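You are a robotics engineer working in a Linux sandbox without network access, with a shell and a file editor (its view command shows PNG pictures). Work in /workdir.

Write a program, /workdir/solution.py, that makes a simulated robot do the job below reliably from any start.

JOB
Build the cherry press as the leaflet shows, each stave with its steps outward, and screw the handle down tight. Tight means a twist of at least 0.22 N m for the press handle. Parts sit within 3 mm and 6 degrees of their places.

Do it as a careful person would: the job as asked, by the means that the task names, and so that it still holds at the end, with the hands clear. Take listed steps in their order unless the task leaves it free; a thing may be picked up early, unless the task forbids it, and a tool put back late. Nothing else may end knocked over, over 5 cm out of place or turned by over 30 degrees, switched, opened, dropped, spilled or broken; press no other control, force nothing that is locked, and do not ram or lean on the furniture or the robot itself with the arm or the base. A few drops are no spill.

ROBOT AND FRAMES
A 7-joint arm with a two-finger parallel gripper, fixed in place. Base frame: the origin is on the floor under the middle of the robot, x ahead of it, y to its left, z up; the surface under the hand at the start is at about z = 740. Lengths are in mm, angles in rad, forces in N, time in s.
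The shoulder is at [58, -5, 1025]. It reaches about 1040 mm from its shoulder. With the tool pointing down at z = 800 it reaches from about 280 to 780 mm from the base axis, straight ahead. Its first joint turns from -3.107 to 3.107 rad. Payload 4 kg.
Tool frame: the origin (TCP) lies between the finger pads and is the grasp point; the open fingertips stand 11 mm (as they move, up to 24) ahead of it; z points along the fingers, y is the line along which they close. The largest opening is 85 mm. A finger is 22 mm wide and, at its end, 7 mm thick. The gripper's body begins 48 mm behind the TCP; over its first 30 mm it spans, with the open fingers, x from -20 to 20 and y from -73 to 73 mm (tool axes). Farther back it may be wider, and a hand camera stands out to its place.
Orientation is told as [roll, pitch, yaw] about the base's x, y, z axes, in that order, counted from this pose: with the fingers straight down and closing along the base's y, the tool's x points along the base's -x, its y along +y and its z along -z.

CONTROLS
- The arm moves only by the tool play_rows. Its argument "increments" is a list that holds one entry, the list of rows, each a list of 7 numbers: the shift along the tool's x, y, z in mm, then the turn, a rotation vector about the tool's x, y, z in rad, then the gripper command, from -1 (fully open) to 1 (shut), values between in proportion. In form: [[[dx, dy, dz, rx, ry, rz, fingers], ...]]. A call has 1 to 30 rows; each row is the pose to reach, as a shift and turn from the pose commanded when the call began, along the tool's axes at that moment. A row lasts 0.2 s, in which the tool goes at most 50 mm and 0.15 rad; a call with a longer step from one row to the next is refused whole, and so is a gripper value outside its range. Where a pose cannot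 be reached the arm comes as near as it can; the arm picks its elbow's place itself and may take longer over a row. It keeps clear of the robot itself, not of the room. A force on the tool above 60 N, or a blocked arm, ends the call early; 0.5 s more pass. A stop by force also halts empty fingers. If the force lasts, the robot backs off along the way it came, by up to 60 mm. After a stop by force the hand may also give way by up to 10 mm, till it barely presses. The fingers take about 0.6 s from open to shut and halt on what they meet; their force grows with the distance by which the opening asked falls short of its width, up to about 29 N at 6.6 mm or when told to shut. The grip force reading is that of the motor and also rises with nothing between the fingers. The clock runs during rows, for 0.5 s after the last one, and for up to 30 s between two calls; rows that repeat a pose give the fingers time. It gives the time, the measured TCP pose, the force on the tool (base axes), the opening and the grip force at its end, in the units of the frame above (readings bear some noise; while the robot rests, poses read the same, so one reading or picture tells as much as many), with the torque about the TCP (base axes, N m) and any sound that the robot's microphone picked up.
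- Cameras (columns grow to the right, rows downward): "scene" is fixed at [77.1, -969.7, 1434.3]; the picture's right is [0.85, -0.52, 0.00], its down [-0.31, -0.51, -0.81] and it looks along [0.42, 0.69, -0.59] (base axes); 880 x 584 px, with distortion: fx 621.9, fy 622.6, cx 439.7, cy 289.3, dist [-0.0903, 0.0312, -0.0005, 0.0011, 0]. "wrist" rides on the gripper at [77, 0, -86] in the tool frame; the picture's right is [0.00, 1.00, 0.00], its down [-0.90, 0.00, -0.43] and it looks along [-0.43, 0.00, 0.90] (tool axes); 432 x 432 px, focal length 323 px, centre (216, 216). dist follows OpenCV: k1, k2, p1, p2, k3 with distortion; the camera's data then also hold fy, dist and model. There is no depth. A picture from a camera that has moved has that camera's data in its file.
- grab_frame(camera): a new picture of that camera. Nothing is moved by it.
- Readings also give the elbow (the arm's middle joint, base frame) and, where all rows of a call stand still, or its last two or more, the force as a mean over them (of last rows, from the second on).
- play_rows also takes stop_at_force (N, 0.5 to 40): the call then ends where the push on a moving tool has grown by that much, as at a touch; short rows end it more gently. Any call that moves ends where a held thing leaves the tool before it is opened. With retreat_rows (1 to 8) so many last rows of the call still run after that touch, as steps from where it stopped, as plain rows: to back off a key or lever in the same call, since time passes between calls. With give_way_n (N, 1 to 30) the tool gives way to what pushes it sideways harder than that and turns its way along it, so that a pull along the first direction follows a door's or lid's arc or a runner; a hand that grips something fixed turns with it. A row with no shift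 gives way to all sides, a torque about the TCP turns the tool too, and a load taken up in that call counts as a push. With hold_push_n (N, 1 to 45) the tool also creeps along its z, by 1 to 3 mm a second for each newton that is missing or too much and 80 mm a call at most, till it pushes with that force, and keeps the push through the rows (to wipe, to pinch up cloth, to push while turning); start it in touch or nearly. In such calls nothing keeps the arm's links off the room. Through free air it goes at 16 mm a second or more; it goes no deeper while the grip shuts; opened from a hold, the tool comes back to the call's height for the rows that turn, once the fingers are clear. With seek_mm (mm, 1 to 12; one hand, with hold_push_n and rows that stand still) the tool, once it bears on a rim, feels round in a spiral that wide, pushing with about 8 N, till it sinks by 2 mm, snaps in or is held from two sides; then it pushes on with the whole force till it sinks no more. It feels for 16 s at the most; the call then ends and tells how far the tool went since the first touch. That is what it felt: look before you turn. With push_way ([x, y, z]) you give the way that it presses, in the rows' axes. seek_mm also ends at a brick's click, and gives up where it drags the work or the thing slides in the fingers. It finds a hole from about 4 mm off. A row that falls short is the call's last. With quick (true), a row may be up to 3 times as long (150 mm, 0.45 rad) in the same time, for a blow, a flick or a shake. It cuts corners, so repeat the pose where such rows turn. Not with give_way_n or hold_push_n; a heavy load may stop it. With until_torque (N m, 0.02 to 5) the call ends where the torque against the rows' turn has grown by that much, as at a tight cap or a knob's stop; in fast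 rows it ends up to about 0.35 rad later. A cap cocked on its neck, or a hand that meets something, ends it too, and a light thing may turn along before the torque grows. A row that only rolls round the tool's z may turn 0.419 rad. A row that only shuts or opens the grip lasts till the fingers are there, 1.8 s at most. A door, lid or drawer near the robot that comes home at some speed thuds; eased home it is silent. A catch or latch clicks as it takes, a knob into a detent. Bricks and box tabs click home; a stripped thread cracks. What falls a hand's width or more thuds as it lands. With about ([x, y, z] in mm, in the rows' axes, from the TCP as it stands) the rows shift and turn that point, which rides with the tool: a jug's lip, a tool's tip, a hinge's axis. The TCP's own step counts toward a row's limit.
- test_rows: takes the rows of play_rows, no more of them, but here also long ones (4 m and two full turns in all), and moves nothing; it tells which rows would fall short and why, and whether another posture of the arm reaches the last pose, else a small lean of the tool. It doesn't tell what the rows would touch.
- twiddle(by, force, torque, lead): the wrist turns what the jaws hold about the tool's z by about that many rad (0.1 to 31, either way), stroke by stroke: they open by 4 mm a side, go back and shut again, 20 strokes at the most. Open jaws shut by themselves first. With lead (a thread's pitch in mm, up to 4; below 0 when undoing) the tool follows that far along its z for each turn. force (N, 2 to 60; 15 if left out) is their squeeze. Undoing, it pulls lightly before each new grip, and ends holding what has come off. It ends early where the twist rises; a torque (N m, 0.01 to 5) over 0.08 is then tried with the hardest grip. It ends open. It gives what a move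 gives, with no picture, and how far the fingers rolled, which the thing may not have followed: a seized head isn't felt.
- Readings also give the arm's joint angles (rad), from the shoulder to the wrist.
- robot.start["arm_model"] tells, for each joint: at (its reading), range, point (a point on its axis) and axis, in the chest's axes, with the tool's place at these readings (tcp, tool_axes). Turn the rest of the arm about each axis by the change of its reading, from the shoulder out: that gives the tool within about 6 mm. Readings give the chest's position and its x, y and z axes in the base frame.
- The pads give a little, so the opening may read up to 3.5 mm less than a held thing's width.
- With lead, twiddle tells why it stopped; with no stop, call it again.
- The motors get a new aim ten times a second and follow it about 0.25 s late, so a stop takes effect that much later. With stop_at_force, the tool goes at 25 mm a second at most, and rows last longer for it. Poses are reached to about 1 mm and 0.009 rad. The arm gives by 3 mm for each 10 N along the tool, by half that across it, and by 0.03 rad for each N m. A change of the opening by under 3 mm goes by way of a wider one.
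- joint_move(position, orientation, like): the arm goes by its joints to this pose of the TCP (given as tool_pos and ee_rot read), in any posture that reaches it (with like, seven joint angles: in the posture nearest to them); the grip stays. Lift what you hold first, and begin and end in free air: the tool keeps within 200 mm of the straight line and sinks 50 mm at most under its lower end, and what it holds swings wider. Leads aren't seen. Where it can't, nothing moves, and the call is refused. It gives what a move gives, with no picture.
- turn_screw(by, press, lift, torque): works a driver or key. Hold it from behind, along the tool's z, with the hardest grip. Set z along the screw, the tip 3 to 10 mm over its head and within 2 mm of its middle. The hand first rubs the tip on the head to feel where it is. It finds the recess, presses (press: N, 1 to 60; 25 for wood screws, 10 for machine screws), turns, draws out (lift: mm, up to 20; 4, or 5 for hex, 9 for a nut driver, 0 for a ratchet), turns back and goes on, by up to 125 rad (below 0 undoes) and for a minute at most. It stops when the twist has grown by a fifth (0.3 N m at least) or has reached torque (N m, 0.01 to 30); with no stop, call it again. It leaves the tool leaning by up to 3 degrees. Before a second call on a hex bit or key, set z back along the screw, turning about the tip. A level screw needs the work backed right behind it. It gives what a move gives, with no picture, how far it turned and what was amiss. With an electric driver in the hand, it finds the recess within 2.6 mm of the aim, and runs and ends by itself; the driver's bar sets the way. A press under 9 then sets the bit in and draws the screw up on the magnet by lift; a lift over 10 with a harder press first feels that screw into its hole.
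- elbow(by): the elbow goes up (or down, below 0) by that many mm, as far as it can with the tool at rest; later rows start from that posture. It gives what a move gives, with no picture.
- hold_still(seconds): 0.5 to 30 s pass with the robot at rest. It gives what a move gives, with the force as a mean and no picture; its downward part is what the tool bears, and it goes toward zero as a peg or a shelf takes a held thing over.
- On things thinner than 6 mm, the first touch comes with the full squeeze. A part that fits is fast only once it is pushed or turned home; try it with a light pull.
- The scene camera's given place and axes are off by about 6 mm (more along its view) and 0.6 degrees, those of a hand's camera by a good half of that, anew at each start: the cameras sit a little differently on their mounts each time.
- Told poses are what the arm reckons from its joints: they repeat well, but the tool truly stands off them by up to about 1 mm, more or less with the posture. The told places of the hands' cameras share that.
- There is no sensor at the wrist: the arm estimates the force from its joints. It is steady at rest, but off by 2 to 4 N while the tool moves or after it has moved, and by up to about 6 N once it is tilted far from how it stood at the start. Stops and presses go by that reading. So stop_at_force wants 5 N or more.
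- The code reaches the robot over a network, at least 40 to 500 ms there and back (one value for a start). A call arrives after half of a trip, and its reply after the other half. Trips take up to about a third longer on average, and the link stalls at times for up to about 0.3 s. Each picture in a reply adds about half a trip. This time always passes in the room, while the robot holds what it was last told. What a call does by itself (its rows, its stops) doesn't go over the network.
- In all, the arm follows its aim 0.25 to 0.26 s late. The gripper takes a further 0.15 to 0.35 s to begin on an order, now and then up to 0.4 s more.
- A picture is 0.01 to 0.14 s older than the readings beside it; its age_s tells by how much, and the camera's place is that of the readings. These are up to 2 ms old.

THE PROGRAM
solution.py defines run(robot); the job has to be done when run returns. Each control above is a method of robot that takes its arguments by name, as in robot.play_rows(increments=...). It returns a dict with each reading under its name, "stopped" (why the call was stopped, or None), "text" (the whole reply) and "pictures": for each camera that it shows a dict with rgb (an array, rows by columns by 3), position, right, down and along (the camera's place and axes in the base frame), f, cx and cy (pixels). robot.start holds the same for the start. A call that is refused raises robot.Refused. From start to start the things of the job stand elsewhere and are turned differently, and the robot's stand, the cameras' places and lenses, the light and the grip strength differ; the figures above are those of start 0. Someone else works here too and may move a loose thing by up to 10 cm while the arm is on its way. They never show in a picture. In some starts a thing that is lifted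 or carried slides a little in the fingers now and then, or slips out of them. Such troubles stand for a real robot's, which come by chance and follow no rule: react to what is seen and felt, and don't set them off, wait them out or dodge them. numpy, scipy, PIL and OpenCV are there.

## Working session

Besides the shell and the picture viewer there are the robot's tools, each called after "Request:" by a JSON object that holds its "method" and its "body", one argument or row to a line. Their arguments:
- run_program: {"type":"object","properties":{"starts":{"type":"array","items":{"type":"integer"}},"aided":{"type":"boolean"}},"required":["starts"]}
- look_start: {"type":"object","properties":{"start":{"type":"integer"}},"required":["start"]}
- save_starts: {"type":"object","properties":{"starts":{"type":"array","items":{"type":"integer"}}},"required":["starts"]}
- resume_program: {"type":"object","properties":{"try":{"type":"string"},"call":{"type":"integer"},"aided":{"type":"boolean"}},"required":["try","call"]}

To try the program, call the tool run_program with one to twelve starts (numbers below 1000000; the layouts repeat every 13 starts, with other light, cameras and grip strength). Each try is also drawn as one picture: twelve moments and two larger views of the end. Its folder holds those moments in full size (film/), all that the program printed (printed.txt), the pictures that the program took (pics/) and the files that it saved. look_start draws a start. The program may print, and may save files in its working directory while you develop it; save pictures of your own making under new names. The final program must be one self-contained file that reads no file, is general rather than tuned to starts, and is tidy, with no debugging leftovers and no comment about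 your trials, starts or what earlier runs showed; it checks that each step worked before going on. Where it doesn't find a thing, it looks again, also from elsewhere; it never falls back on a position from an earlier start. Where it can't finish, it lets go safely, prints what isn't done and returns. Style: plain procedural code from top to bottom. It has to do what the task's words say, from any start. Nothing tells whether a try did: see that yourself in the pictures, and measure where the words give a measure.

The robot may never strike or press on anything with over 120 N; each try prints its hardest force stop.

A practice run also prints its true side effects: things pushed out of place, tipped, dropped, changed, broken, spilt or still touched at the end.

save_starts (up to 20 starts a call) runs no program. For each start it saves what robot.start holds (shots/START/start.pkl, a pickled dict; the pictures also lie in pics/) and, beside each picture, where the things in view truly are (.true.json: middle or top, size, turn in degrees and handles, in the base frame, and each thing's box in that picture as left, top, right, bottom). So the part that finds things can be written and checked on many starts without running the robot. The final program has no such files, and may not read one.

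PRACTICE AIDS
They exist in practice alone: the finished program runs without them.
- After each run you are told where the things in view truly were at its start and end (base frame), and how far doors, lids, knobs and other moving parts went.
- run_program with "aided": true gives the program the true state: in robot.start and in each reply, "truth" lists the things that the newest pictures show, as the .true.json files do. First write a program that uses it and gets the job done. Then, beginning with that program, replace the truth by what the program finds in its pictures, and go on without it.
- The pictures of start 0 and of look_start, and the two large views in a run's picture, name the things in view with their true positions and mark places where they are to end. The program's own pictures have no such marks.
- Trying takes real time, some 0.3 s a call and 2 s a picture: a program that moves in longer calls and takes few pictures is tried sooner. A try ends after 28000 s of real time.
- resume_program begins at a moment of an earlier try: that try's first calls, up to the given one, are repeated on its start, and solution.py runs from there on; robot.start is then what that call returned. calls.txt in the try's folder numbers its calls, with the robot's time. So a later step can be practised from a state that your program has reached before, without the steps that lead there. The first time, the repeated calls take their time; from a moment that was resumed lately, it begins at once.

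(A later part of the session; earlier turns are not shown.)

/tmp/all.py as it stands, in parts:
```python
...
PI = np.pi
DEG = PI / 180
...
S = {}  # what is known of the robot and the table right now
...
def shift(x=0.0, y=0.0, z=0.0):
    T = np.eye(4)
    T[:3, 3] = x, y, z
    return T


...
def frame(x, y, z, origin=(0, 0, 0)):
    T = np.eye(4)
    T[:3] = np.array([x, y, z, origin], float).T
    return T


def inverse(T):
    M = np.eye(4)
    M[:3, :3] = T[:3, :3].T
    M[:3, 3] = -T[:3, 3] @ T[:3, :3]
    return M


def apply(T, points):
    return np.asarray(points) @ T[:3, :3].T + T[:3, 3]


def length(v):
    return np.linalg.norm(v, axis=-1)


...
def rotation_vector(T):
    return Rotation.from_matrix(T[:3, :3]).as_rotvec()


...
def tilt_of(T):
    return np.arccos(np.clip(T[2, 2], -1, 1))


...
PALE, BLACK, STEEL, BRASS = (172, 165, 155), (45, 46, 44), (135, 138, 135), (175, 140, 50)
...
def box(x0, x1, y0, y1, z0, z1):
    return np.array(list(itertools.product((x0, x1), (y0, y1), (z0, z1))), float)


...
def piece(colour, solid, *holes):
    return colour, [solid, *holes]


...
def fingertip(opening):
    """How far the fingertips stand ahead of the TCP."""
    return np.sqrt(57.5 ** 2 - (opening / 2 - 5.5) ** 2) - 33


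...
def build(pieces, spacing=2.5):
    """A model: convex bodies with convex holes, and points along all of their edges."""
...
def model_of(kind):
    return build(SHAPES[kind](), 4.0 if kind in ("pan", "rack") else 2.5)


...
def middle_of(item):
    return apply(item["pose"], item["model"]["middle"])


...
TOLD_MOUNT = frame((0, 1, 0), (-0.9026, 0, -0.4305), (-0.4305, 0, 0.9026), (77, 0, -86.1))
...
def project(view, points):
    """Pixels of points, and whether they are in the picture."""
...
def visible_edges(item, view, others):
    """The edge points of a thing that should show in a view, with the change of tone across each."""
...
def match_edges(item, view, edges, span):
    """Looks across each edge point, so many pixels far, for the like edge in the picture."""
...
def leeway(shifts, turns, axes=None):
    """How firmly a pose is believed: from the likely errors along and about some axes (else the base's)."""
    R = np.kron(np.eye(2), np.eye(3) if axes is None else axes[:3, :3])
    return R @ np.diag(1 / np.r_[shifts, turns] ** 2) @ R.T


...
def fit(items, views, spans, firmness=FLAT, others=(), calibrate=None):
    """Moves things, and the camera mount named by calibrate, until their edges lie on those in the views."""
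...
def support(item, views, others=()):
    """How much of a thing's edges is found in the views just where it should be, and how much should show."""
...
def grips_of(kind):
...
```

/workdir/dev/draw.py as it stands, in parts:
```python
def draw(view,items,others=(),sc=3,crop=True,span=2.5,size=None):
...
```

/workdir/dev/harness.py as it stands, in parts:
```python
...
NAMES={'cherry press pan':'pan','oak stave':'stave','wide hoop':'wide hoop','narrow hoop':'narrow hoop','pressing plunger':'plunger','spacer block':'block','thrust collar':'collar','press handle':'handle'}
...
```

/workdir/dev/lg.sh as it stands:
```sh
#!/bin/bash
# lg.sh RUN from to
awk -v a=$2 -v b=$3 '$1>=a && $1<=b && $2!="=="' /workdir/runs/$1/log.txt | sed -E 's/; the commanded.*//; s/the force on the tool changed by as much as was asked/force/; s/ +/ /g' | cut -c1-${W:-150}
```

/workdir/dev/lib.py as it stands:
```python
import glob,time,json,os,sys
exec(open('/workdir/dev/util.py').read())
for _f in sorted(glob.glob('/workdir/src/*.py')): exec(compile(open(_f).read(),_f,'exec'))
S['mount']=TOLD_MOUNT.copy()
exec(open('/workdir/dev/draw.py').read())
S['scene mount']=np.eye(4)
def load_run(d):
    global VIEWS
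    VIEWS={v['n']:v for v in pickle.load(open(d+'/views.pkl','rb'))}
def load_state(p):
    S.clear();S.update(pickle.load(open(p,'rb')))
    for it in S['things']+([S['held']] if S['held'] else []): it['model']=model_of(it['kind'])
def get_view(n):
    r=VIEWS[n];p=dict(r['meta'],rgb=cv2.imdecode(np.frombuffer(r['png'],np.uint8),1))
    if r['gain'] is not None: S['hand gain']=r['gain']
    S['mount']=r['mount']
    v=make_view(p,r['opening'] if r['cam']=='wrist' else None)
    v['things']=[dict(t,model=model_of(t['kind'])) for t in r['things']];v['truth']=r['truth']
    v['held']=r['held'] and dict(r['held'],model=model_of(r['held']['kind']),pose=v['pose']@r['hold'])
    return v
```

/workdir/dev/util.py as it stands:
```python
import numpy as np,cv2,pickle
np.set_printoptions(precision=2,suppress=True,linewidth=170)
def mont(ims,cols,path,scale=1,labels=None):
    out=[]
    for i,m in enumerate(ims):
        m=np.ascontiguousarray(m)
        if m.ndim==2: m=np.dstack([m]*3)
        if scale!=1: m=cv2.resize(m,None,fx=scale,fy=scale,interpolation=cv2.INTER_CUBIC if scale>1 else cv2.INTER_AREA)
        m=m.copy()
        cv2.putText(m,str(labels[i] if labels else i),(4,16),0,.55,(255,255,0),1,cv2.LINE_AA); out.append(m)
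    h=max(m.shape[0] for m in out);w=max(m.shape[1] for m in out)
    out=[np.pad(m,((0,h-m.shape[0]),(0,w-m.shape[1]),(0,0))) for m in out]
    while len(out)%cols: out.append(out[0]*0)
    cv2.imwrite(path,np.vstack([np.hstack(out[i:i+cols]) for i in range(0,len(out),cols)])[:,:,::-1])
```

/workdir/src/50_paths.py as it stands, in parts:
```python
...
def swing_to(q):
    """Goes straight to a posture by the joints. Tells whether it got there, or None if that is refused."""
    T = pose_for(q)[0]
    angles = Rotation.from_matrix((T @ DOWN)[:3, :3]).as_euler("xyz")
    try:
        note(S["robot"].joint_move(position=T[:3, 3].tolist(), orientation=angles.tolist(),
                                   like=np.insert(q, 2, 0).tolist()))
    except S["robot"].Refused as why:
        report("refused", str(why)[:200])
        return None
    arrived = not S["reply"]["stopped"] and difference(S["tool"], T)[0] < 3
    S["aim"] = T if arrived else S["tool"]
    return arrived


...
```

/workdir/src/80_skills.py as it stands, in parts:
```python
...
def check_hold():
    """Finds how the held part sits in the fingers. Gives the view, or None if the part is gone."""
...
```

View /workdir/v/a.png

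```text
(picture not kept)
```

```bash
cd /workdir && cat > dev/holds.py <<'EOF'
# holds.py RUNGLOB: replay check_hold on stored views, compare with truth
exec(open('/workdir/dev/lib.py').read())
import collections
np.set_printoptions(precision=1,suppress=True,linewidth=160)
ST=collections.defaultdict(list);TH=float(os.environ.get('TH',3))
for d in [x for a in sys.argv[1:] for x in sorted(glob.glob('runs/'+a))]:
    load_run(d);load_state(sorted(glob.glob(d+'/state_*'))[0]);L=[l.split() for l in open(d+'/log.txt')]
    ns=[int(w[0]) for w in L if len(w)>1 and w[1]=='hold'];downs={int(w[0])+1 for w in L if len(w)>1 and w[1]=='down'}
    plans=[(int(w[0]),w[-2]) for w in L if len(w)>1 and w[1]=='plan'];npl=0
    for n in ns:
        v=get_view(n);it=v['held'];name=[p for k,p in plans if k<n][-1]
        if it['kind']=='plunger':
            npl+=1
            if npl>6: continue
        if os.environ.get('K') and os.environ['K'] not in it['kind']: continue
        hold=VIEWS[n]['hold'];ways=[w for w in grips_of(it['kind']) if w['name']==name]
        way=min(ways,key=lambda w:abs((hold@w['axes'])[1,3])+50*(1-abs((hold@w['axes'])[1,1])))
        S.update({'things':v['things'],'held':it,'way':way,'in hand':hold,'opening':v['opening']});snapshot=lambda:v
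        R=[];report=lambda *w:R.append(w)
        before=middle_of(it);check_hold()
        c=[t for t in v['truth'] if NAMES.get(t['name'])==it['kind']]
        if not c: continue
        t=min(c,key=lambda t:length(t['centre']-before));e=middle_of(it)-t['centre'];ST[it['kind'],name,n in downs].append([length(e),it['edges']])
        sl=[w for w in R if w[0]=='slid']
        if length(e)>TH or sl and os.environ.get('ALL'): print(d[-3:],n,it['kind'][:4],name,'DOWN' if n in downs else '','was %.0f'%length(before-t['centre']),'now',e,'e%.2f due%.0f'%(it['edges'],support(it,[v],v['things'])[1]),np.array(sl[0][1:]) if sl else '')
for k,x in sorted(ST.items()): x=np.array(x);print(k,len(x),'err',np.percentile(x[:,0],[50,90,100]),'edges',np.percentile(x[:,1]*100,[0,10,50]).round())
EOF
export OMP_NUM_THREADS=1; python3 dev/holds.py "016_*"
```

```text
104 61 stav width  was 3 now [-1.   2.5  1.4] e0.70 due100 
104 66 stav width DOWN was 3 now [-1.2  2.8  0.7] e0.75 due69 
104 115 stav width  was 3 now [-0.3  2.8  1. ] e0.68 due127 [  0.6 413.4 433.6]
104 117 stav width  was 3 now [-1.2  4.9  0.9] e0.61 due129 
104 133 stav top  was 4 now [-2.7  0.8  1.2] e0.59 due134 
104 161 stav width  was 4 now [-2.3  2.3 -0.1] e0.86 due225 
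104 211 stav top  was 3 now [-3.4  1.3 -0.3] e0.60 due135 
104 256 stav width  was 2 now [-0.3 -5.1 -2. ] e0.64 due136 [  0.5 337.  351.1]
104 258 stav width  was 6 now [-0.7 -5.8 -1.3] e0.66 due131 
104 260 stav width  was 6 now [-0.5 -5.9 -1.8] e0.67 due132 
104 263 stav width DOWN was 5 now [-0.8 -6.2 -1.3] e0.77 due86 
104 340 stav top  was 3 now [-2.7  1.3  0.4] e0.60 due150 
104 421 stav top  was 3 now [-3.3  0.7  1. ] e0.61 due150 
104 461 stav width  was 3 now [-1.4  3.4  0.8] e0.80 due127 
104 463 stav width  was 4 now [-1.5  3.2  0.9] e0.80 due127 
104 466 stav width DOWN was 4 now [-1.   4.   0.2] e0.84 due116 
104 544 stav width  was 3 now [-1.2  2.5  1.2] e0.72 due188 
104 561 stav top  was 3 now [-3.1  0.8  0.3] e0.61 due150 
104 627 narr wall  was 2 now [-1.3  2.8 -1. ] e0.80 due186 
104 657 narr lug  was 3 now [-1.   2.8  0.6] e0.83 due471 
105 591 stav top  was 24 now [-2.5  7.6  6.6] e0.22 due124 [  0.1 -48.1  -1.8]
105 597 stav top  was 11 now [ 4.4 -6.4  3. ] e0.07 due158 
105 711 stav top DOWN was 2 now [ 2.9  0.1 -1.8] e0.81 due91 
106 61 stav width DOWN was 1 now [-4.4  4.  -1.8] e0.84 due84 [  0.7 421.6 427.9]
106 65 stav width  was 6 now [-4.5  4.6 -0.7] e0.78 due90 
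106 67 stav width  was 7 now [-5.6  4.5 -1.1] e0.79 due91 
106 70 stav width DOWN was 8 now [-5.7  5.1 -1. ] e0.84 due51 
106 359 stav top DOWN was 0 now [-2.1 -2.2 -0.3] e0.52 due144 
108 68 stav width DOWN was 3 now [-0.1 -2.9 -1.4] e0.81 due42 
108 143 stav top  was 1 now [-0.2  2.9 -1.6] e0.64 due142 
108 148 stav top  was 4 now [ 3.7 -0.4 -1.7] e0.72 due148 
108 150 stav top  was 4 now [ 3.7 -0.1 -1.7] e0.72 due148 
108 153 stav top DOWN was 3 now [ 2.9 -0.7 -1.5] e0.71 due128 
108 257 stav top  was 1 now [-2.8  0.7 -2. ] e0.68 due140 
108 262 stav top  was 4 now [ 0.1  2.9 -1.3] e0.63 due132 
108 417 stav top  was 2 now [-1.6  2.  -1.9] e0.67 due138 
108 468 stav top  was 1 now [-2.5  0.5 -1.8] e0.66 due134 
108 470 stav top  was 3 now [-3.8  0.  -1.8] e0.67 due133 
108 472 stav top  was 5 now [-5.1 -0.3 -1.8] e0.64 due131 
108 475 stav top  was 5 now [-4.9  0.2 -1.8] e0.69 due130 
108 477 stav top  was 5 now [-5.   0.6 -1.5] e0.65 due130 
108 480 stav top DOWN was 5 now [-3.7 -0.1 -1.4] e0.70 due127 
108 494 stav top  was 2 now [-3.6  0.5 -1.6] e0.66 due135 
108 496 stav top  was 3 now [-3.9  0.4 -1.4] e0.68 due129 
108 498 stav top  was 4 now [-3.7  0.5 -1.3] e0.68 due130 
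108 501 stav top  was 4 now [-4.5  0.3 -2.2] e0.67 due130 
108 503 stav top  was 5 now [-4.1  0.6 -1.5] e0.67 due129 
108 506 stav top DOWN was 5 now [-4.3  0.2 -1.8] e0.72 due123 
108 520 stav top  was 3 now [-3.4  0.1 -2.1] e0.66 due134 
108 522 stav top  was 4 now [-4.6  0.1 -2.7] e0.66 due130 
108 525 stav top  was 5 now [-4.9  0.6 -1.5] e0.67 due129 
108 527 stav top  was 5 now [-4.4 -0.1 -1.7] e0.67 due130 
108 530 stav top DOWN was 5 now [-3.8  0.4 -2.5] e0.66 due117 
108 544 stav top  was 2 now [-4.7  0.5 -1.3] e0.65 due131 
108 546 stav top  was 5 now [-5.4  0.8 -2.5] e0.69 due129 
108 548 stav top  was 5 now [-4.9  0.5 -2.9] e0.65 due130 
108 551 stav top DOWN was 6 now [-5.1  0.6 -2.1] e0.68 due122 
108 635 stav width  was 1 now [1.5 1.8 2.3] e0.45 due126 
108 718 stav top  was 2 now [ 2.1  1.8 -2.6] e0.66 due146 
109 260 stav top  was 1 now [-2.5  1.6 -1.7] e0.73 due130 
109 390 stav width  was 92 now [36.3 36.3 76.7] e0.27 due116 
109 646 stav top  was 4 now [-0.7 -4.1 -2.2] e0.62 due153 [  0.4  83.2 141.7]
109 648 stav top  was 4 now [-0.3 -7.7 -5.8] e0.48 due112 [ 0.3 50.1 77.3]
109 651 stav top  was 10 now [-1.2 -4.8 -2.2] e0.60 due154 [  0.4  93.9 139.4]
109 653 stav top  was 6 now [-1.  -5.4 -2.8] e0.60 due154 [  0.5 112.2 138.2]
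109 655 stav top  was 6 now [-0.8 -5.5 -5.6] e0.45 due115 [ 0.4 52.8 70.4]
109 658 stav top  was 8 now [-1.1 -4.4 -2.1] e0.62 due155 [  0.4  93.5 142.7]
109 660 stav top  was 5 now [-0.5 -4.1 -1.9] e0.62 due153 [  0.4  80.1 139.9]
109 662 stav top  was 4 now [-0.7 -5.5 -4. ] e0.48 due113 [ 0.4 58.8 79.9]
109 665 stav top DOWN was 7 now [-0.4 -4.4 -3.6] e0.49 due106 
109 702 wide lug DOWN was 2 now [-0.9 -0.9  6.6] e0.80 due140 [  0.7  97.3 111.6]
110 104 stav top  was 1 now [ 2.5  2.2 -1.4] e0.69 due137 
110 107 stav top  was 3 now [ 2.8 -1.4 -1.6] e0.63 due134 
110 109 stav top  was 4 now [ 2.7 -2.  -1.7] e0.63 due132 
110 341 stav top  was 1 now [1.8 0.6 3.8] e0.76 due86 [ 0.6 57.7 86.2]
110 344 stav top  was 4 now [1.1 0.7 4.2] e0.71 due87 
110 346 stav top  was 5 now [1.4 0.2 4.3] e0.69 due86 
110 453 stav top  was 1 now [ 2.1  1.2 -1.8] e0.65 due139 
111 545 wide lug DOWN was 1 now [-8.  -7.2 -7.8] e0.60 due20 [ 0.4 10.8 19. ]
111 586 wide lug DOWN was 1 now [-9.2 -8.1 -8.3] e0.63 due28 [ 0.4  9.5 22.9]
111 627 wide lug DOWN was 1 now [-4.7 -4.   5.1] e0.60 due12 [ 0.5 11.6 16. ]
111 668 wide lug DOWN was 1 now [-8.4 -7.9 -5.1] e0.63 due11 [ 0.   4.7 16.8]
111 709 wide lug DOWN was 1 now [-4.2 -3.9  5.9] e0.56 due11 [ 0.4 10.3 13. ]
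111 750 wide lug DOWN was 1 now [-8.7 -8.1 -7.8] e0.62 due15 [ 0.2  6.4 17.9]
111 791 wide lug DOWN was 1 now [-8.3 -7.2 -6.4] e0.59 due10 [ 0.   6.2 15.7]
111 832 wide lug DOWN was 1 now [-9.1 -9.4 -5.3] e0.57 due43 [ 0.   6.8 22.6]
111 873 wide lug DOWN was 1 now [-1.1 -0.3 21.6] e0.51 due9 [ 0.   6.6 14.1]
112 513 stav top  was 3 now [ 2.3  0.9 -2.9] e0.64 due143 
113 745 wide lug  was 0 now [-1.3 -0.4 -2.9] e0.56 due26 
113 750 wide lug  was 3 now [-2.2  1.3 -1.8] e0.71 due21 
114 428 stav width  was 45 now [ -9.  -12.   43.1] e0.05 due130 
114 871 stav width  was 10 now [-4.2 -7.1  4.1] e0.12 due185 
114 873 stav width  was 9 now [ -9.7 -13.1   1.1] e0.23 due214 [  0.1 159.2 261.5]
114 876 stav width  was 16 now [ -8.8 -12.    8.2] e0.26 due220 
114 878 stav width  was 17 now [ -8.5 -11.6   7.2] e0.26 due220 
114 881 stav width DOWN was 14 now [-5.1 -8.5 10.7] e0.30 due132 [  0.2 237.3 306.2]
114 885 stav width  was 15 now [-12.5 -16.4  11.1] e0.28 due95 [  0.1 271.8 324. ]
114 888 stav width  was 24 now [  1.4 -21.2  11.3] e0.33 due100 
114 890 stav width  was 24 now [  0.5 -18.9  10.9] e0.35 due97 
114 893 stav width DOWN was 27 now [  0.6 -10.   14.8] e0.47 due112 [  0.2 -50.9 107.4]
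114 897 stav width  was 19 now [-0.  -6.  18.2] e0.44 due120 [  0.3 241.3 272.9]
114 899 stav width  was 19 now [-1.1  2.5 15.4] e0.50 due92 [  0.4 269.7 305.2]
114 946 stav width  was 1 now [2.2 1.7 3. ] e0.78 due80 [  0.6 338.3 350.4]
115 240 stav top  was 10 now [-2.2 -2.3 -1.6] e0.64 due137 [  0.5  90.3 143.9]
('block', 'width', False) 21 err [1.7 2.1 2.3] edges [60. 77. 83.]
('block', 'width', True) 10 err [1.3 1.6 1.7] edges [58. 62. 75.]
('collar', 'rim', False) 13 err [0.7 1.3 1.5] edges [81. 84. 86.]
('collar', 'rim', True) 6 err [0.9 1.  1. ] edges [82. 83. 88.]
('handle', 'askew', False) 6 err [1.5 1.7 1.7] edges [58. 58. 63.]
('handle', 'askew', True) 2 err [0.8 1.1 1.1] edges [59. 60. 66.]
('handle', 'hub', False) 9 err [0.9 1.3 1.5] edges [64. 67. 72.]
('handle', 'hub', True) 4 err [0.8 1.2 1.2] edges [63. 63. 64.]
('narrow hoop', 'lug', False) 51 err [1.  1.8 3. ] edges [76. 82. 88.]
('narrow hoop', 'lug', True) 30 err [0.8 1.6 2.9] edges [71. 77. 84.]
('narrow hoop', 'wall', False) 3 err [2.3 3.1 3.2] edges [80. 80. 82.]
('narrow hoop', 'wall', True) 1 err [2.5 2.5 2.5] edges [70. 70. 70.]
('plunger', 'stem', False) 44 err [0.9 1.6 3. ] edges [51. 62. 73.]
('plunger', 'stem', True) 19 err [1.  1.7 2.1] edges [59. 64. 70.]
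('stave', 'middle', False) 20 err [1.5 2.2 2.5] edges [64. 66. 82.]
('stave', 'middle', True) 6 err [1.4 2.2 2.3] edges [65. 68. 75.]
('stave', 'top', False) 339 err [ 1.6  3.7 10.4] edges [ 7. 56. 67.]
('stave', 'top', True) 105 err [1.4 2.7 5.7] edges [40. 51. 59.]
('stave', 'width', False) 470 err [ 1.1  2.2 92.3] edges [ 5. 65. 79.]
('stave', 'width', True) 149 err [ 1.2  2.4 17.9] edges [30. 68. 76.]
('wide hoop', 'lug', False) 98 err [0.9 1.4 3.2] edges [56. 75. 82.]
('wide hoop', 'lug', True) 56 err [ 1.  12.7 21.6] edges [41. 60. 77.]
```

```bash
cd /workdir && cat > dev/zoom.py <<'EOF'
# zoom.py RUN:n ... : raw and overlay crops of the held part
exec(open('/workdir/dev/lib.py').read())
ims=[];lab=[];raws=[]
for a in sys.argv[1:]:
    r,n=a.split(':');d=sorted(glob.glob('runs/*start'+r))[-1];load_run(d);n=min(VIEWS,key=lambda k:abs(k-int(n)));v=get_view(n);it=v['held']
    c=project(v,middle_of(it))[0];h=int(os.environ.get('H',100));c=np.clip(c,h,432-h).astype(int);sc=170/h
    for its,L in(([],raws),([it],ims)):
        im=draw(v,its,crop=False,sc=sc);x,y=((c-h)*sc).astype(int);L.append(np.ascontiguousarray(im[y:y+340,x:x+340]))
    lab.append(a)
mont(raws+ims,len(ims),'v/a.png',labels=lab+lab)
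EOF
python3 dev/zoom.py 108:468 104:133 109:646 114:873 105:591; dev/lg.sh 016_start108 457 482
```

```text
457 plan stave e0.75 at[465. 147. 800.] d[ 0.3 -0.9 0.5] tilt 0/0 (pan top 0.162)
464 pregrasp 0.814 0.88 [ 0.4 1. -0. ]
468 hold 0.663 [-2.3 0.1 2.8] [-0.4 3.1 0. ] 10.1
468 aside
470 hold 0.666 [-0.8 -0.1 0.9] [-0.4 1.3 0. ] 10.1
470 fixture 0.864 [-0.2 0.1 -0.2] [ 0. 0. -0.]
472 hold 0.637 [-0.4 -0.1 0.1] [-0.4 0.1 0.1] 10.1
475 hold 0.691 [-0.2 -0.1 0.4] [-0.3 0.7 0.1] 10.1
475 fixture 0.87 [ 0.1 0. -0.3] [-0. -0. -0.1]
477 hold 0.652 [-0.1 -0.1 -0.2] [-0.3 -0.3 0.1] 10.1
477 fixture 0.866 [ 0.2 -0. -0.2] [-0. -0. -0.]
479 ! play_rows stopped in row 9: force
479 down -4 [-0.6 0.4 0.1] [0.5, -2.1, 2.0] [0.14, 0.1, -0.21]
480 hold 0.696 [ 1. -0.1 -0.7] [-0.3 0.2 0. ] 10.1
```

View /workdir/v/a.png

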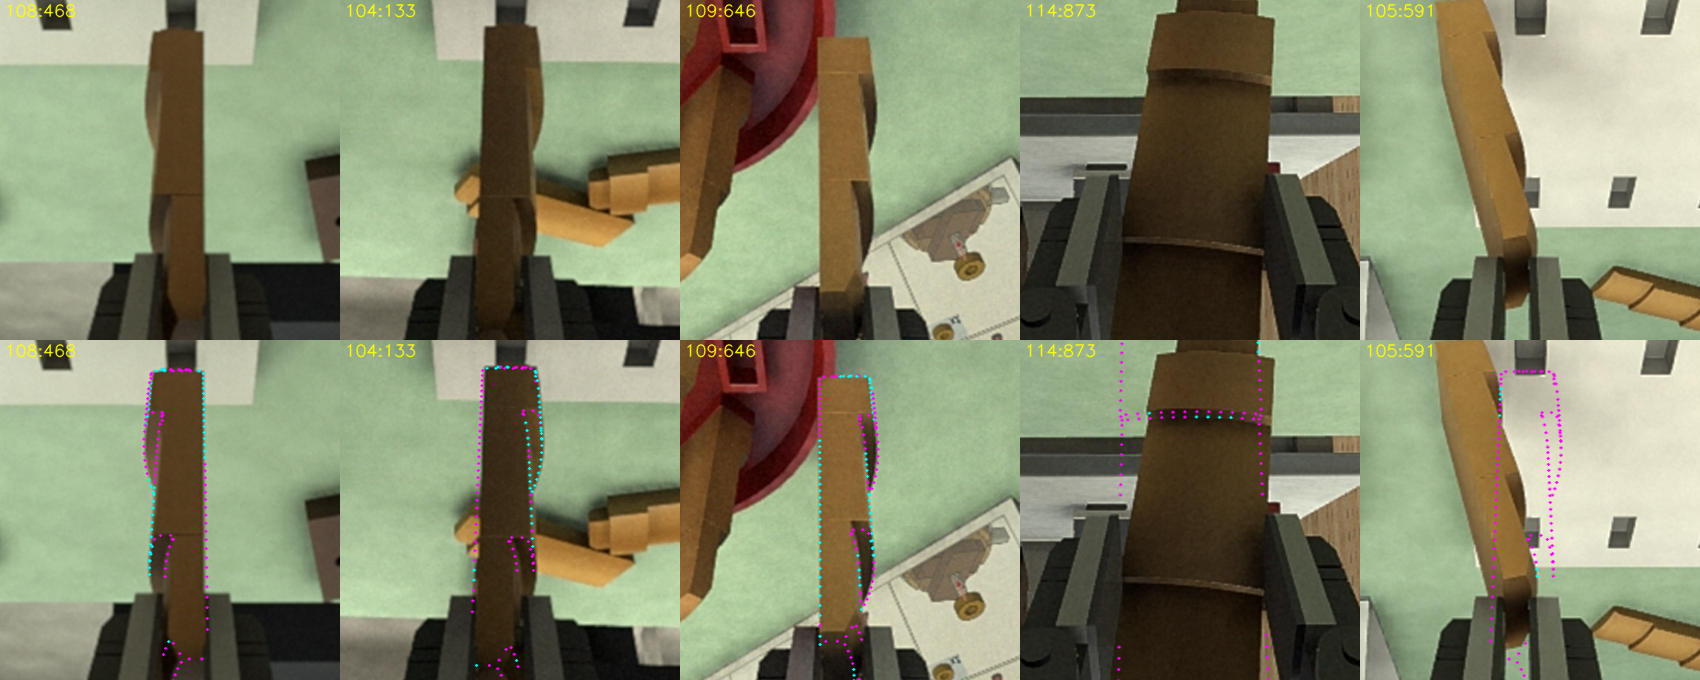

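```bash
cd /workdir && cat > dev/slides.py <<'EOF'
# true shifts of held parts between successive views
exec(open('/workdir/dev/lib.py').read())
np.set_printoptions(precision=0,suppress=True,linewidth=160)
for d in [x for a in sys.argv[1:] for x in sorted(glob.glob('runs/'+a))]:
    load_run(d);prev=None;L=[l.split() for l in open(d+'/log.txt')]
    plans=[(int(w[0]),w[-2]) for w in L if len(w)>1 and w[1]=='plan'];downs={int(w[0])+1 for w in L if len(w)>1 and w[1]=='down'};out=[]
    for n,r in sorted(VIEWS.items()):
        if not r['held']: prev=None;continue
        m=r['meta'];T=frame(m['right'],m['down'],m['along'],m['position'])@inverse(TOLD_MOUNT);kind=r['held']['kind'];est=apply(T@r['hold'],model_of(kind)['middle'])
        c=[t for t in r['truth'] if NAMES.get(t['name'])==kind]
        if not c: continue
        t=min(c,key=lambda t:length(t['centre']-est));loc=apply(inverse(T),t['centre']);first=prev is None
        if first: prev=apply(r['hold'],model_of(kind)['middle']);h0=r['hold']
        if length(loc-prev)>3: out.append('%d%s%s %s/%s tool%s z%.0f tilt%.0f/%d op%.0f'%(n,'F'*first,'D'*(n in downs),kind[:2],[p for k,p in plans if k<n][-1],loc-prev,(T[:3,:3]@(loc-prev))[2],tilt_of(T@h0)/DEG,t['tilt'],r['opening']))
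        prev=loc
    print(d[5:],'; '.join(out).replace('.','').replace('  ',' '))
EOF
python3 dev/slides.py "016_*"; python3 dev/moves.py "016_*" | cut -c1-420
```

```text
016_start104 61 st/width tool[ 2 -2 0] z-2 tilt1/1 op34; 80F st/top tool[ 3 1 -1] z-0 tilt0/0 op10; 133F st/top tool[ 3 2 -1] z-0 tilt1/0 op10; 161F st/width tool[3 0 1] z-1 tilt91/90 op34; 211F st/top tool[ 3 1 -2] z0 tilt0/0 op10; 216 st/top tool[-1 -3 -0] z1 tilt1/1 op10; 288F st/top tool[ 3 2 -0] z-1 tilt0/0 op10; 340F st/top tool[ 2 2 -1] z0 tilt0/0 op10; 421F st/top tool[ 3 1 -1] z-0 tilt0/0 op10; 461 st/width tool[ 3 -2 0] z-2 tilt1/1 op34; 536F st/width tool[ 3 -1 2] z0 tilt90/90 op34; 561F st/top tool[ 3 1 -1] z0 tilt0/0 op10; 682F pl/stem tool[3 1 1] z1 tilt1/0 op38; 725 pl/stem tool[-4 -1 0] z-0 tilt0/0 op38
016_start105 347 st/top tool[ 1 -1 4] z-4 tilt1/5 op10; 591F st/top tool[ 7 -12 19] z-21 tilt0/15 op7; 701F st/top tool[-19  2 19] z-27 tilt90/90 op8; 965 pl/stem tool[-0 0 6] z-6 tilt0/0 op36; 1069 ha/hub tool[1 1 6] z-6 tilt0/0 op31
016_start106 266 st/width tool[1 0 4] z-4 tilt0/1 op34; 1123 pl/stem tool[-0 -0 3] z-3 tilt0/0 op36
016_start107 
016_start108 
016_start109 390 st/width tool[52 -0 75] z-74 tilt0/103 op23; 494 st/width tool[ 3 -2 2] z-3 tilt1/1 op34; 642F st/top tool[ 6 -2 10] z-11 tilt0/2 op10
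016_start110 
016_start111 
016_start112 
016_start113 
016_start114 428F st/width tool[-38  5 23] z-42 tilt90/87 op23; 760 st/width tool[ 2 -1 4] z-4 tilt0/2 op34; 871 st/width tool[-3 2 10] z-4 tilt0/18 op34; 893D st/width tool[-9 -0 2] z5 tilt2/37 op34; 926 st/width tool[-4 -1 6] z-0 tilt0/3 op34; 1457 pl/stem tool[-0 0 6] z-6 tilt0/0 op36; 1486 bl/width tool[-1 -1 5] z-5 tilt0/0 op36
016_start115 240F st/top tool[ 5 -0 9] z-10 tilt0/1 op10
016_start104 236j:stave[ -6 -52  0] 266p:stave[-1 4 -1] 713p:plunger[ 0  0 -20] 715p:plunger[ 0  1 174] 720p:plunger[ 0  0 -20] 722p:plunger[ 0  1 173] 728p:plunger[ 1  0 -15] 730p:plunger[ 0  1 173] 735p:plunger[ 0  0 -21] 737p:plunger[ 0 -1 174] 742p:plunger[ 0  0 -21] 744p:plunger[ -1  2 172] 749p:plunger[ 0  0 -22] 751p:plunger[ 0  0 173] 782p:plunger[ 0  0 -20] 784p:plunger[ -1  1 174] 789p:plunger[ 0  0 -21] 79
016_start105 77p:staveDROP[-15 21  0] 456p:stave[93 -1 0] 598p:staveDROP[ -3 12 -46] 613p:stave[-11  4  0] 826p:plunger[ 1  0 -22] 828p:plunger[ -1  0 173] 833p:plunger[ 0  0 -23] 835p:plunger[ -1 -1 175] 840p:plunger[ 0  0 -21] 842p:plunger[ -1 -2 174] 847p:plunger[ 0  0 -22] 849p:plunger[ -2 -1 174] 854p:plunger[ 0  0 -23] 856p:plunger[ -2 -1 174] 863p:plunger[ 0  0 -21] 865p:plunger[ 0 -1 175] 894p:plunger[ 0  0 -
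016_start106 148j:staveDROP[ 81 13 -88] 165p:stave[14 -7 0] 185j:staveDROP[-191  1 -61] 695p:stave[ -9 -17  0] 708p:stave[ -4 -16  0] 863j:plunger[-78 -25  0] 885p:plunger[ 0  0 -21] 887p:plunger[ -1  1 174] 892p:plunger[ 1  0 -20] 894p:plunger[ -1 -1 173] 899p:plunger[ 0  0 -20] 901p:plunger[ 2 -1 174] 906p:plunger[ -1 -1 -20] 908p:plunger[ 2  0 174] 913p:plunger[ -1  0 -20] 915p:plunger[ 2  0 174] 920p:plunger[ 0  
016_start107 110j:stave[47 64 -8] 403p:stave[-11 -8  0] 494p:stave[-48 -52  0] 639p:plunger[ 1 -1 -29]
016_start108 601p:stave[-5 0 0] 818j:plunger[ 60 -29  0] 844p:plunger[ 1  0 -28]
016_start109 263j:staveDROP[ -8  81 -308] 391p:stave[-1 -1 -5] 773p:plunger[ 0  0 -20] 775p:plunger[ -1  0 175] 780p:plunger[ 0  0 -15] 782p:plunger[ -1 -1 173] 787p:plunger[ 0  0 -20] 789p:plunger[ -1 -1 173] 794p:plunger[ 0  0 -20] 796p:plunger[ -1 -2 174] 801p:plunger[ 0 -1 -20] 803p:plunger[ 0  0 173] 808p:plunger[ 0  0 -20] 810p:plunger[ -1  0 173] 841p:plunger[ 0  0 -21] 843p:plunger[ 0  0 176] 848p:plunger[ 0 
016_start110 698p:plunger[ 1  1 -20] 700p:plunger[ 0  0 173] 705p:plunger[ 1  0 -20] 707p:plunger[ 0  0 174] 712p:plunger[ -1  0 -19] 714p:plunger[ 2  1 173] 719p:plunger[ 0  1 -20] 721p:plunger[ -1 -1 173] 726p:plunger[ 0  0 -20] 728p:plunger[ -1  1 173] 733p:plunger[ 0  1 -20] 735p:plunger[ 0 -2 174] 765p:plunger[ 0  0 -19] 767p:plunger[ 1  1 174] 772p:plunger[ 0  0 -19] 774p:plunger[ 0  1 172] 779p:plunger[ -1  1 
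016_start111 359p:stave[-11 -12  0] 1162p:plunger[ 1  0 -29]
016_start112 175p:stave[ 24 -19  0] 744p:plunger[ 0  0 -20] 746p:plunger[ -1  0 174] 751p:plunger[ 0  1 -14] 753p:plunger[ -1  0 172] 758p:plunger[ 1  0 -15] 760p:plunger[ -1  0 172] 765p:plunger[ 0  0 -20] 767p:plunger[ 0  0 172] 772p:plunger[ -1  0 -20] 774p:plunger[ -1  1 173] 779p:plunger[ -1  0 -22] 781p:plunger[ -1  0 174] 812p:plunger[ 0  0 -19] 814p:plunger[ 0  0 174] 819p:plunger[ 0  0 -14] 821p:plunger[ 0  
016_start113 49j:stave[11 28 0] 437p:stave[-12 -49  0] 450p:stave[-22 -32  0] 463p:stave[ -4 -12  0] 492p:stave[-3 -4 0] 840p:plunger[ 0  1 -21] 842p:plunger[ 0  0 175] 847p:plunger[ 0  0 -15] 849p:plunger[ -1  1 174] 854p:plunger[ 1  0 -16] 856p:plunger[ -1 -1 174] 861p:plunger[ 0  0 -22] 863p:plunger[ -1  0 174] 868p:plunger[ 1  0 -21] 870p:plunger[ 0  0 175] 875p:plunger[ 0  0 -21] 877p:plunger[ 0 -1 174] 906p:plu
016_start114 271j:staveDROP[ 440 318 -269] 271j:stave[4 2 0] 288p:stave[10 6 0] 288p:stave[6 0 0] 301p:stave[13 2 0] 301p:stave[12 -6 0] 656p:stave[-7 14 0] 669p:stave[ 8 53 0] 685p:stave[-41 48  0] 698p:stave[-13  4  0] 711p:stave[-30 48  0] 782j:staveDROP[ -69  30 -148] 851p:stave[-7 5 0] 1096p:plunger[ 0  0 -21] 1098p:plunger[ 0 -1 175] 1103p:plunger[ 0  0 -20] 1105p:plunger[ 0 -1 174] 1110p:plunger[ 0  1 -19] 111
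016_start115 499p:stave[-21 -64  0] 669p:plunger[ 1  1 -15] 671p:plunger[ -1  0 175] 676p:plunger[ 0  0 -21] 678p:plunger[ 0  2 175] 683p:plunger[ 0  0 -21] 685p:plunger[ 0  1 175] 690p:plunger[ 0  0 -21] 692p:plunger[ -2  1 175] 697p:plunger[ 0  0 -22] 699p:plunger[ -3  1 175] 704p:plunger[ 0  0 -22] 706p:plunger[ -1  1 175] 738p:plunger[ 0  1 -20] 740p:plunger[ 0  0 175] 745p:plunger[ 1  1 -19] 747p:plunger[ 0 -1 1
```

```bash
cd /workdir && cat > /tmp/f.py <<'EOF'
exec(open('/workdir/dev/lib.py').read())
np.set_printoptions(precision=2,suppress=True,linewidth=160)
ims=[]
for r in (104,107,108):
    d='runs/016_start%d'%r;load_run(d);load_state(sorted(glob.glob(d+'/state_*'))[0]);m=S['mount']
    v=get_view(sorted(VIEWS)[3]);S['mount']=m;op=v['opening'];tip=fingertip(op)
    for side in(-1,1):
        P=box(-11,11,op/2,op/2+7.5,tip-37.5,tip)*(1,side,1);px=project(v,apply(v['pose'],P))[0]
        x0=60 if side<0 else 282;y0=245;sc=4
        im=cv2.resize(np.clip(255*(v['rgb'][y0:y0+110,x0:x0+90]/255)**.6,0,255).astype(np.uint8),None,fx=sc,fy=sc,interpolation=cv2.INTER_CUBIC)
        for p in px: cv2.circle(im,tuple(((p-(x0,y0)+.5)*sc).astype(int)),2,(255,0,0),-1)
        ims.append(im)
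    print(r,op,m[:3,3]-TOLD_MOUNT[:3,3],rotation_vector(m@inverse(TOLD_MOUNT))/DEG)
mont(ims,6,'v/a.png')
EOF
python3 /tmp/f.py
```

```text
104 85.1 [-1.39 -0.56  3.31] [ 0.19  0.16 -0.53]
107 85.2 [-0.49  1.4   1.49] [-0.08  0.16  0.11]
108 85.1 [ 0.78  2.74 -1.21] [0.27 0.19 0.09]
```

View /workdir/v/a.png

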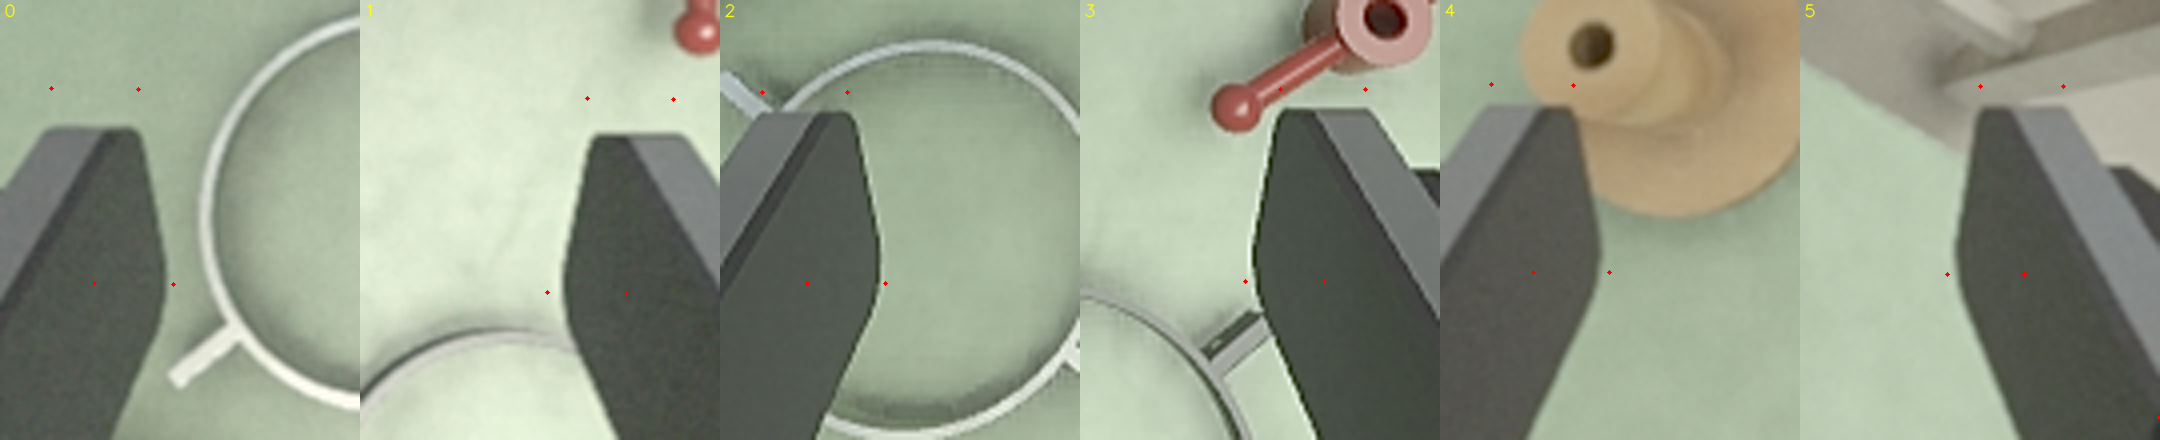

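```bash
cd /workdir && cat > /tmp/f.py <<'EOF'
exec(open('/workdir/dev/lib.py').read())
np.set_printoptions(precision=2,suppress=True,linewidth=160)
D=[]
for d in sorted(glob.glob('runs/016_*'))+sorted(glob.glob('runs/015_*')):
    load_run(d);st=sorted(glob.glob(d+'/state_*'))[0];load_state(st);m=S['mount']
    V=[get_view(n) for n in sorted(VIEWS)[1:] if n<=int(st[-8:-4])]
    D.append((d,m,dict(V[0],tones=np.median([v['tones'] for v in V],0),pose=shift(z=2000))))
fingers_in=lambda v:[]
def pads(p):
    y,t,tip,w,r=p
    a=np.linspace(0,PI/2,6);x=np.r_[w-r+r*np.cos(a),w];z=np.r_[tip-r+r*np.sin(a),tip-30]
    B=np.array([(sx*xx,yy,zz) for sx in(-1,1) for xx,zz in zip(x,z) for yy in(y,y+t)])
    M=build([piece(BLACK,B*(1,s,1)) for s in(-1,1)],1.0);k=M['marks'][:,2]>tip-22
    return dict(M,**{key:M[key][k] for key in('marks','along','left','right')})
def ev(p,show=False):
    M=pads(p);out=[]
    for d,m,v in D:
        S['mount']=m;it=dict(kind='pads',pose=v['pose'],model=M)
        fit([it],[v],(8,3,1.5),leeway((5,5,5),(1e-5,)*3))
        e=visible_edges(it,v,[]);mt=match_edges(it,v,e,2);o=e['outline']
        out.append([*it['pose'][:3,3]-(0,0,2000),np.mean(np.minimum(mt['miss'][o]**2,1))**.5,*(m[:3,3]-TOLD_MOUNT[:3,3])])
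        if show: print(d[5:],np.array(out[-1]))
    return np.array(out)
p=np.array([42.5,7.5,11,11,3.]);best=ev(p)[:,3].mean()
for step in(1,.5,.25,.12):
    for k in(1,3,4):
        for sg in(1,-1):
            while True:
                q=p.copy();q[k]+=sg*step;s=ev(q)[:,3].mean()
                if s>=best: break
                p,best=q,s
print(p,best);o=ev(p,True);print(o.mean(0),o.std(0))
EOF
python3 /tmp/f.py
```

```text
[42.5   8.75 11.   10.12  2.25] 0.49807420240208883
016_start104 [-0.55  0.41 -2.08  0.59 -1.39 -0.56  3.31]
016_start105 [-0.19  0.2  -0.67  0.51 -1.81  1.25 -0.97]
016_start106 [ 0.11  0.26 -0.66  0.48 -1.27  2.63 -3.11]
016_start107 [-0.07  0.16 -0.23  0.48 -0.49  1.4   1.49]
016_start108 [ 0.29 -0.04 -0.94  0.5   0.78  2.74 -1.21]
016_start109 [-0.33 -0.24 -1.28  0.48 -0.65 -1.07  0.1 ]
016_start110 [ 0.32  0.24 -1.22  0.5   1.71  3.22 -5.16]
016_start111 [ 0.12 -0.23 -0.46  0.52 -1.65  1.8   6.58]
016_start112 [ 0.46  0.07 -1.17  0.47 -0.69  1.48  1.46]
016_start113 [-0.18 -0.13 -0.76  0.51 -0.75  0.9  -6.68]
016_start114 [ 0.03 -0.19 -0.41  0.5   0.38 -2.25  2.88]
016_start115 [ 0.12  0.27 -0.53  0.54  2.22 -1.07 -0.58]
015_start0 [ 0.14 -0.14 -1.19  0.49  0.35 -1.09 -1.7 ]
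015_start1 [ 0.08  0.07 -0.83  0.46 -1.16  0.76 -1.67]
015_start12 [ 0.35 -0.14 -0.56  0.49  5.58  1.12 -3.56]
015_start2 [-0.2  -0.07 -0.45  0.49 -3.51  0.75  3.21]
015_start3 [-0.19  0.13 -0.37  0.49 -6.34 -1.22  5.95]
015_start4 [ 0.3  -0.23 -1.11  0.48 -2.08  1.96  1.53]
015_start5 [-0.06  0.04 -1.11  0.51 -3.88 -1.07  6.87]
015_start7 [ 0.18  0.   -0.94  0.51  1.55  0.3  -5.06]
015_start8 [-0.11  0.1  -0.64  0.46  2.58  0.24 -4.43]
015_start9 [-0.2  -0.02 -0.53  0.51  0.29 -0.33 -1.87]
[ 0.02  0.02 -0.82  0.5  -0.47  0.54 -0.12] [0.24 0.18 0.41 0.03 2.42 1.45 3.77]
```

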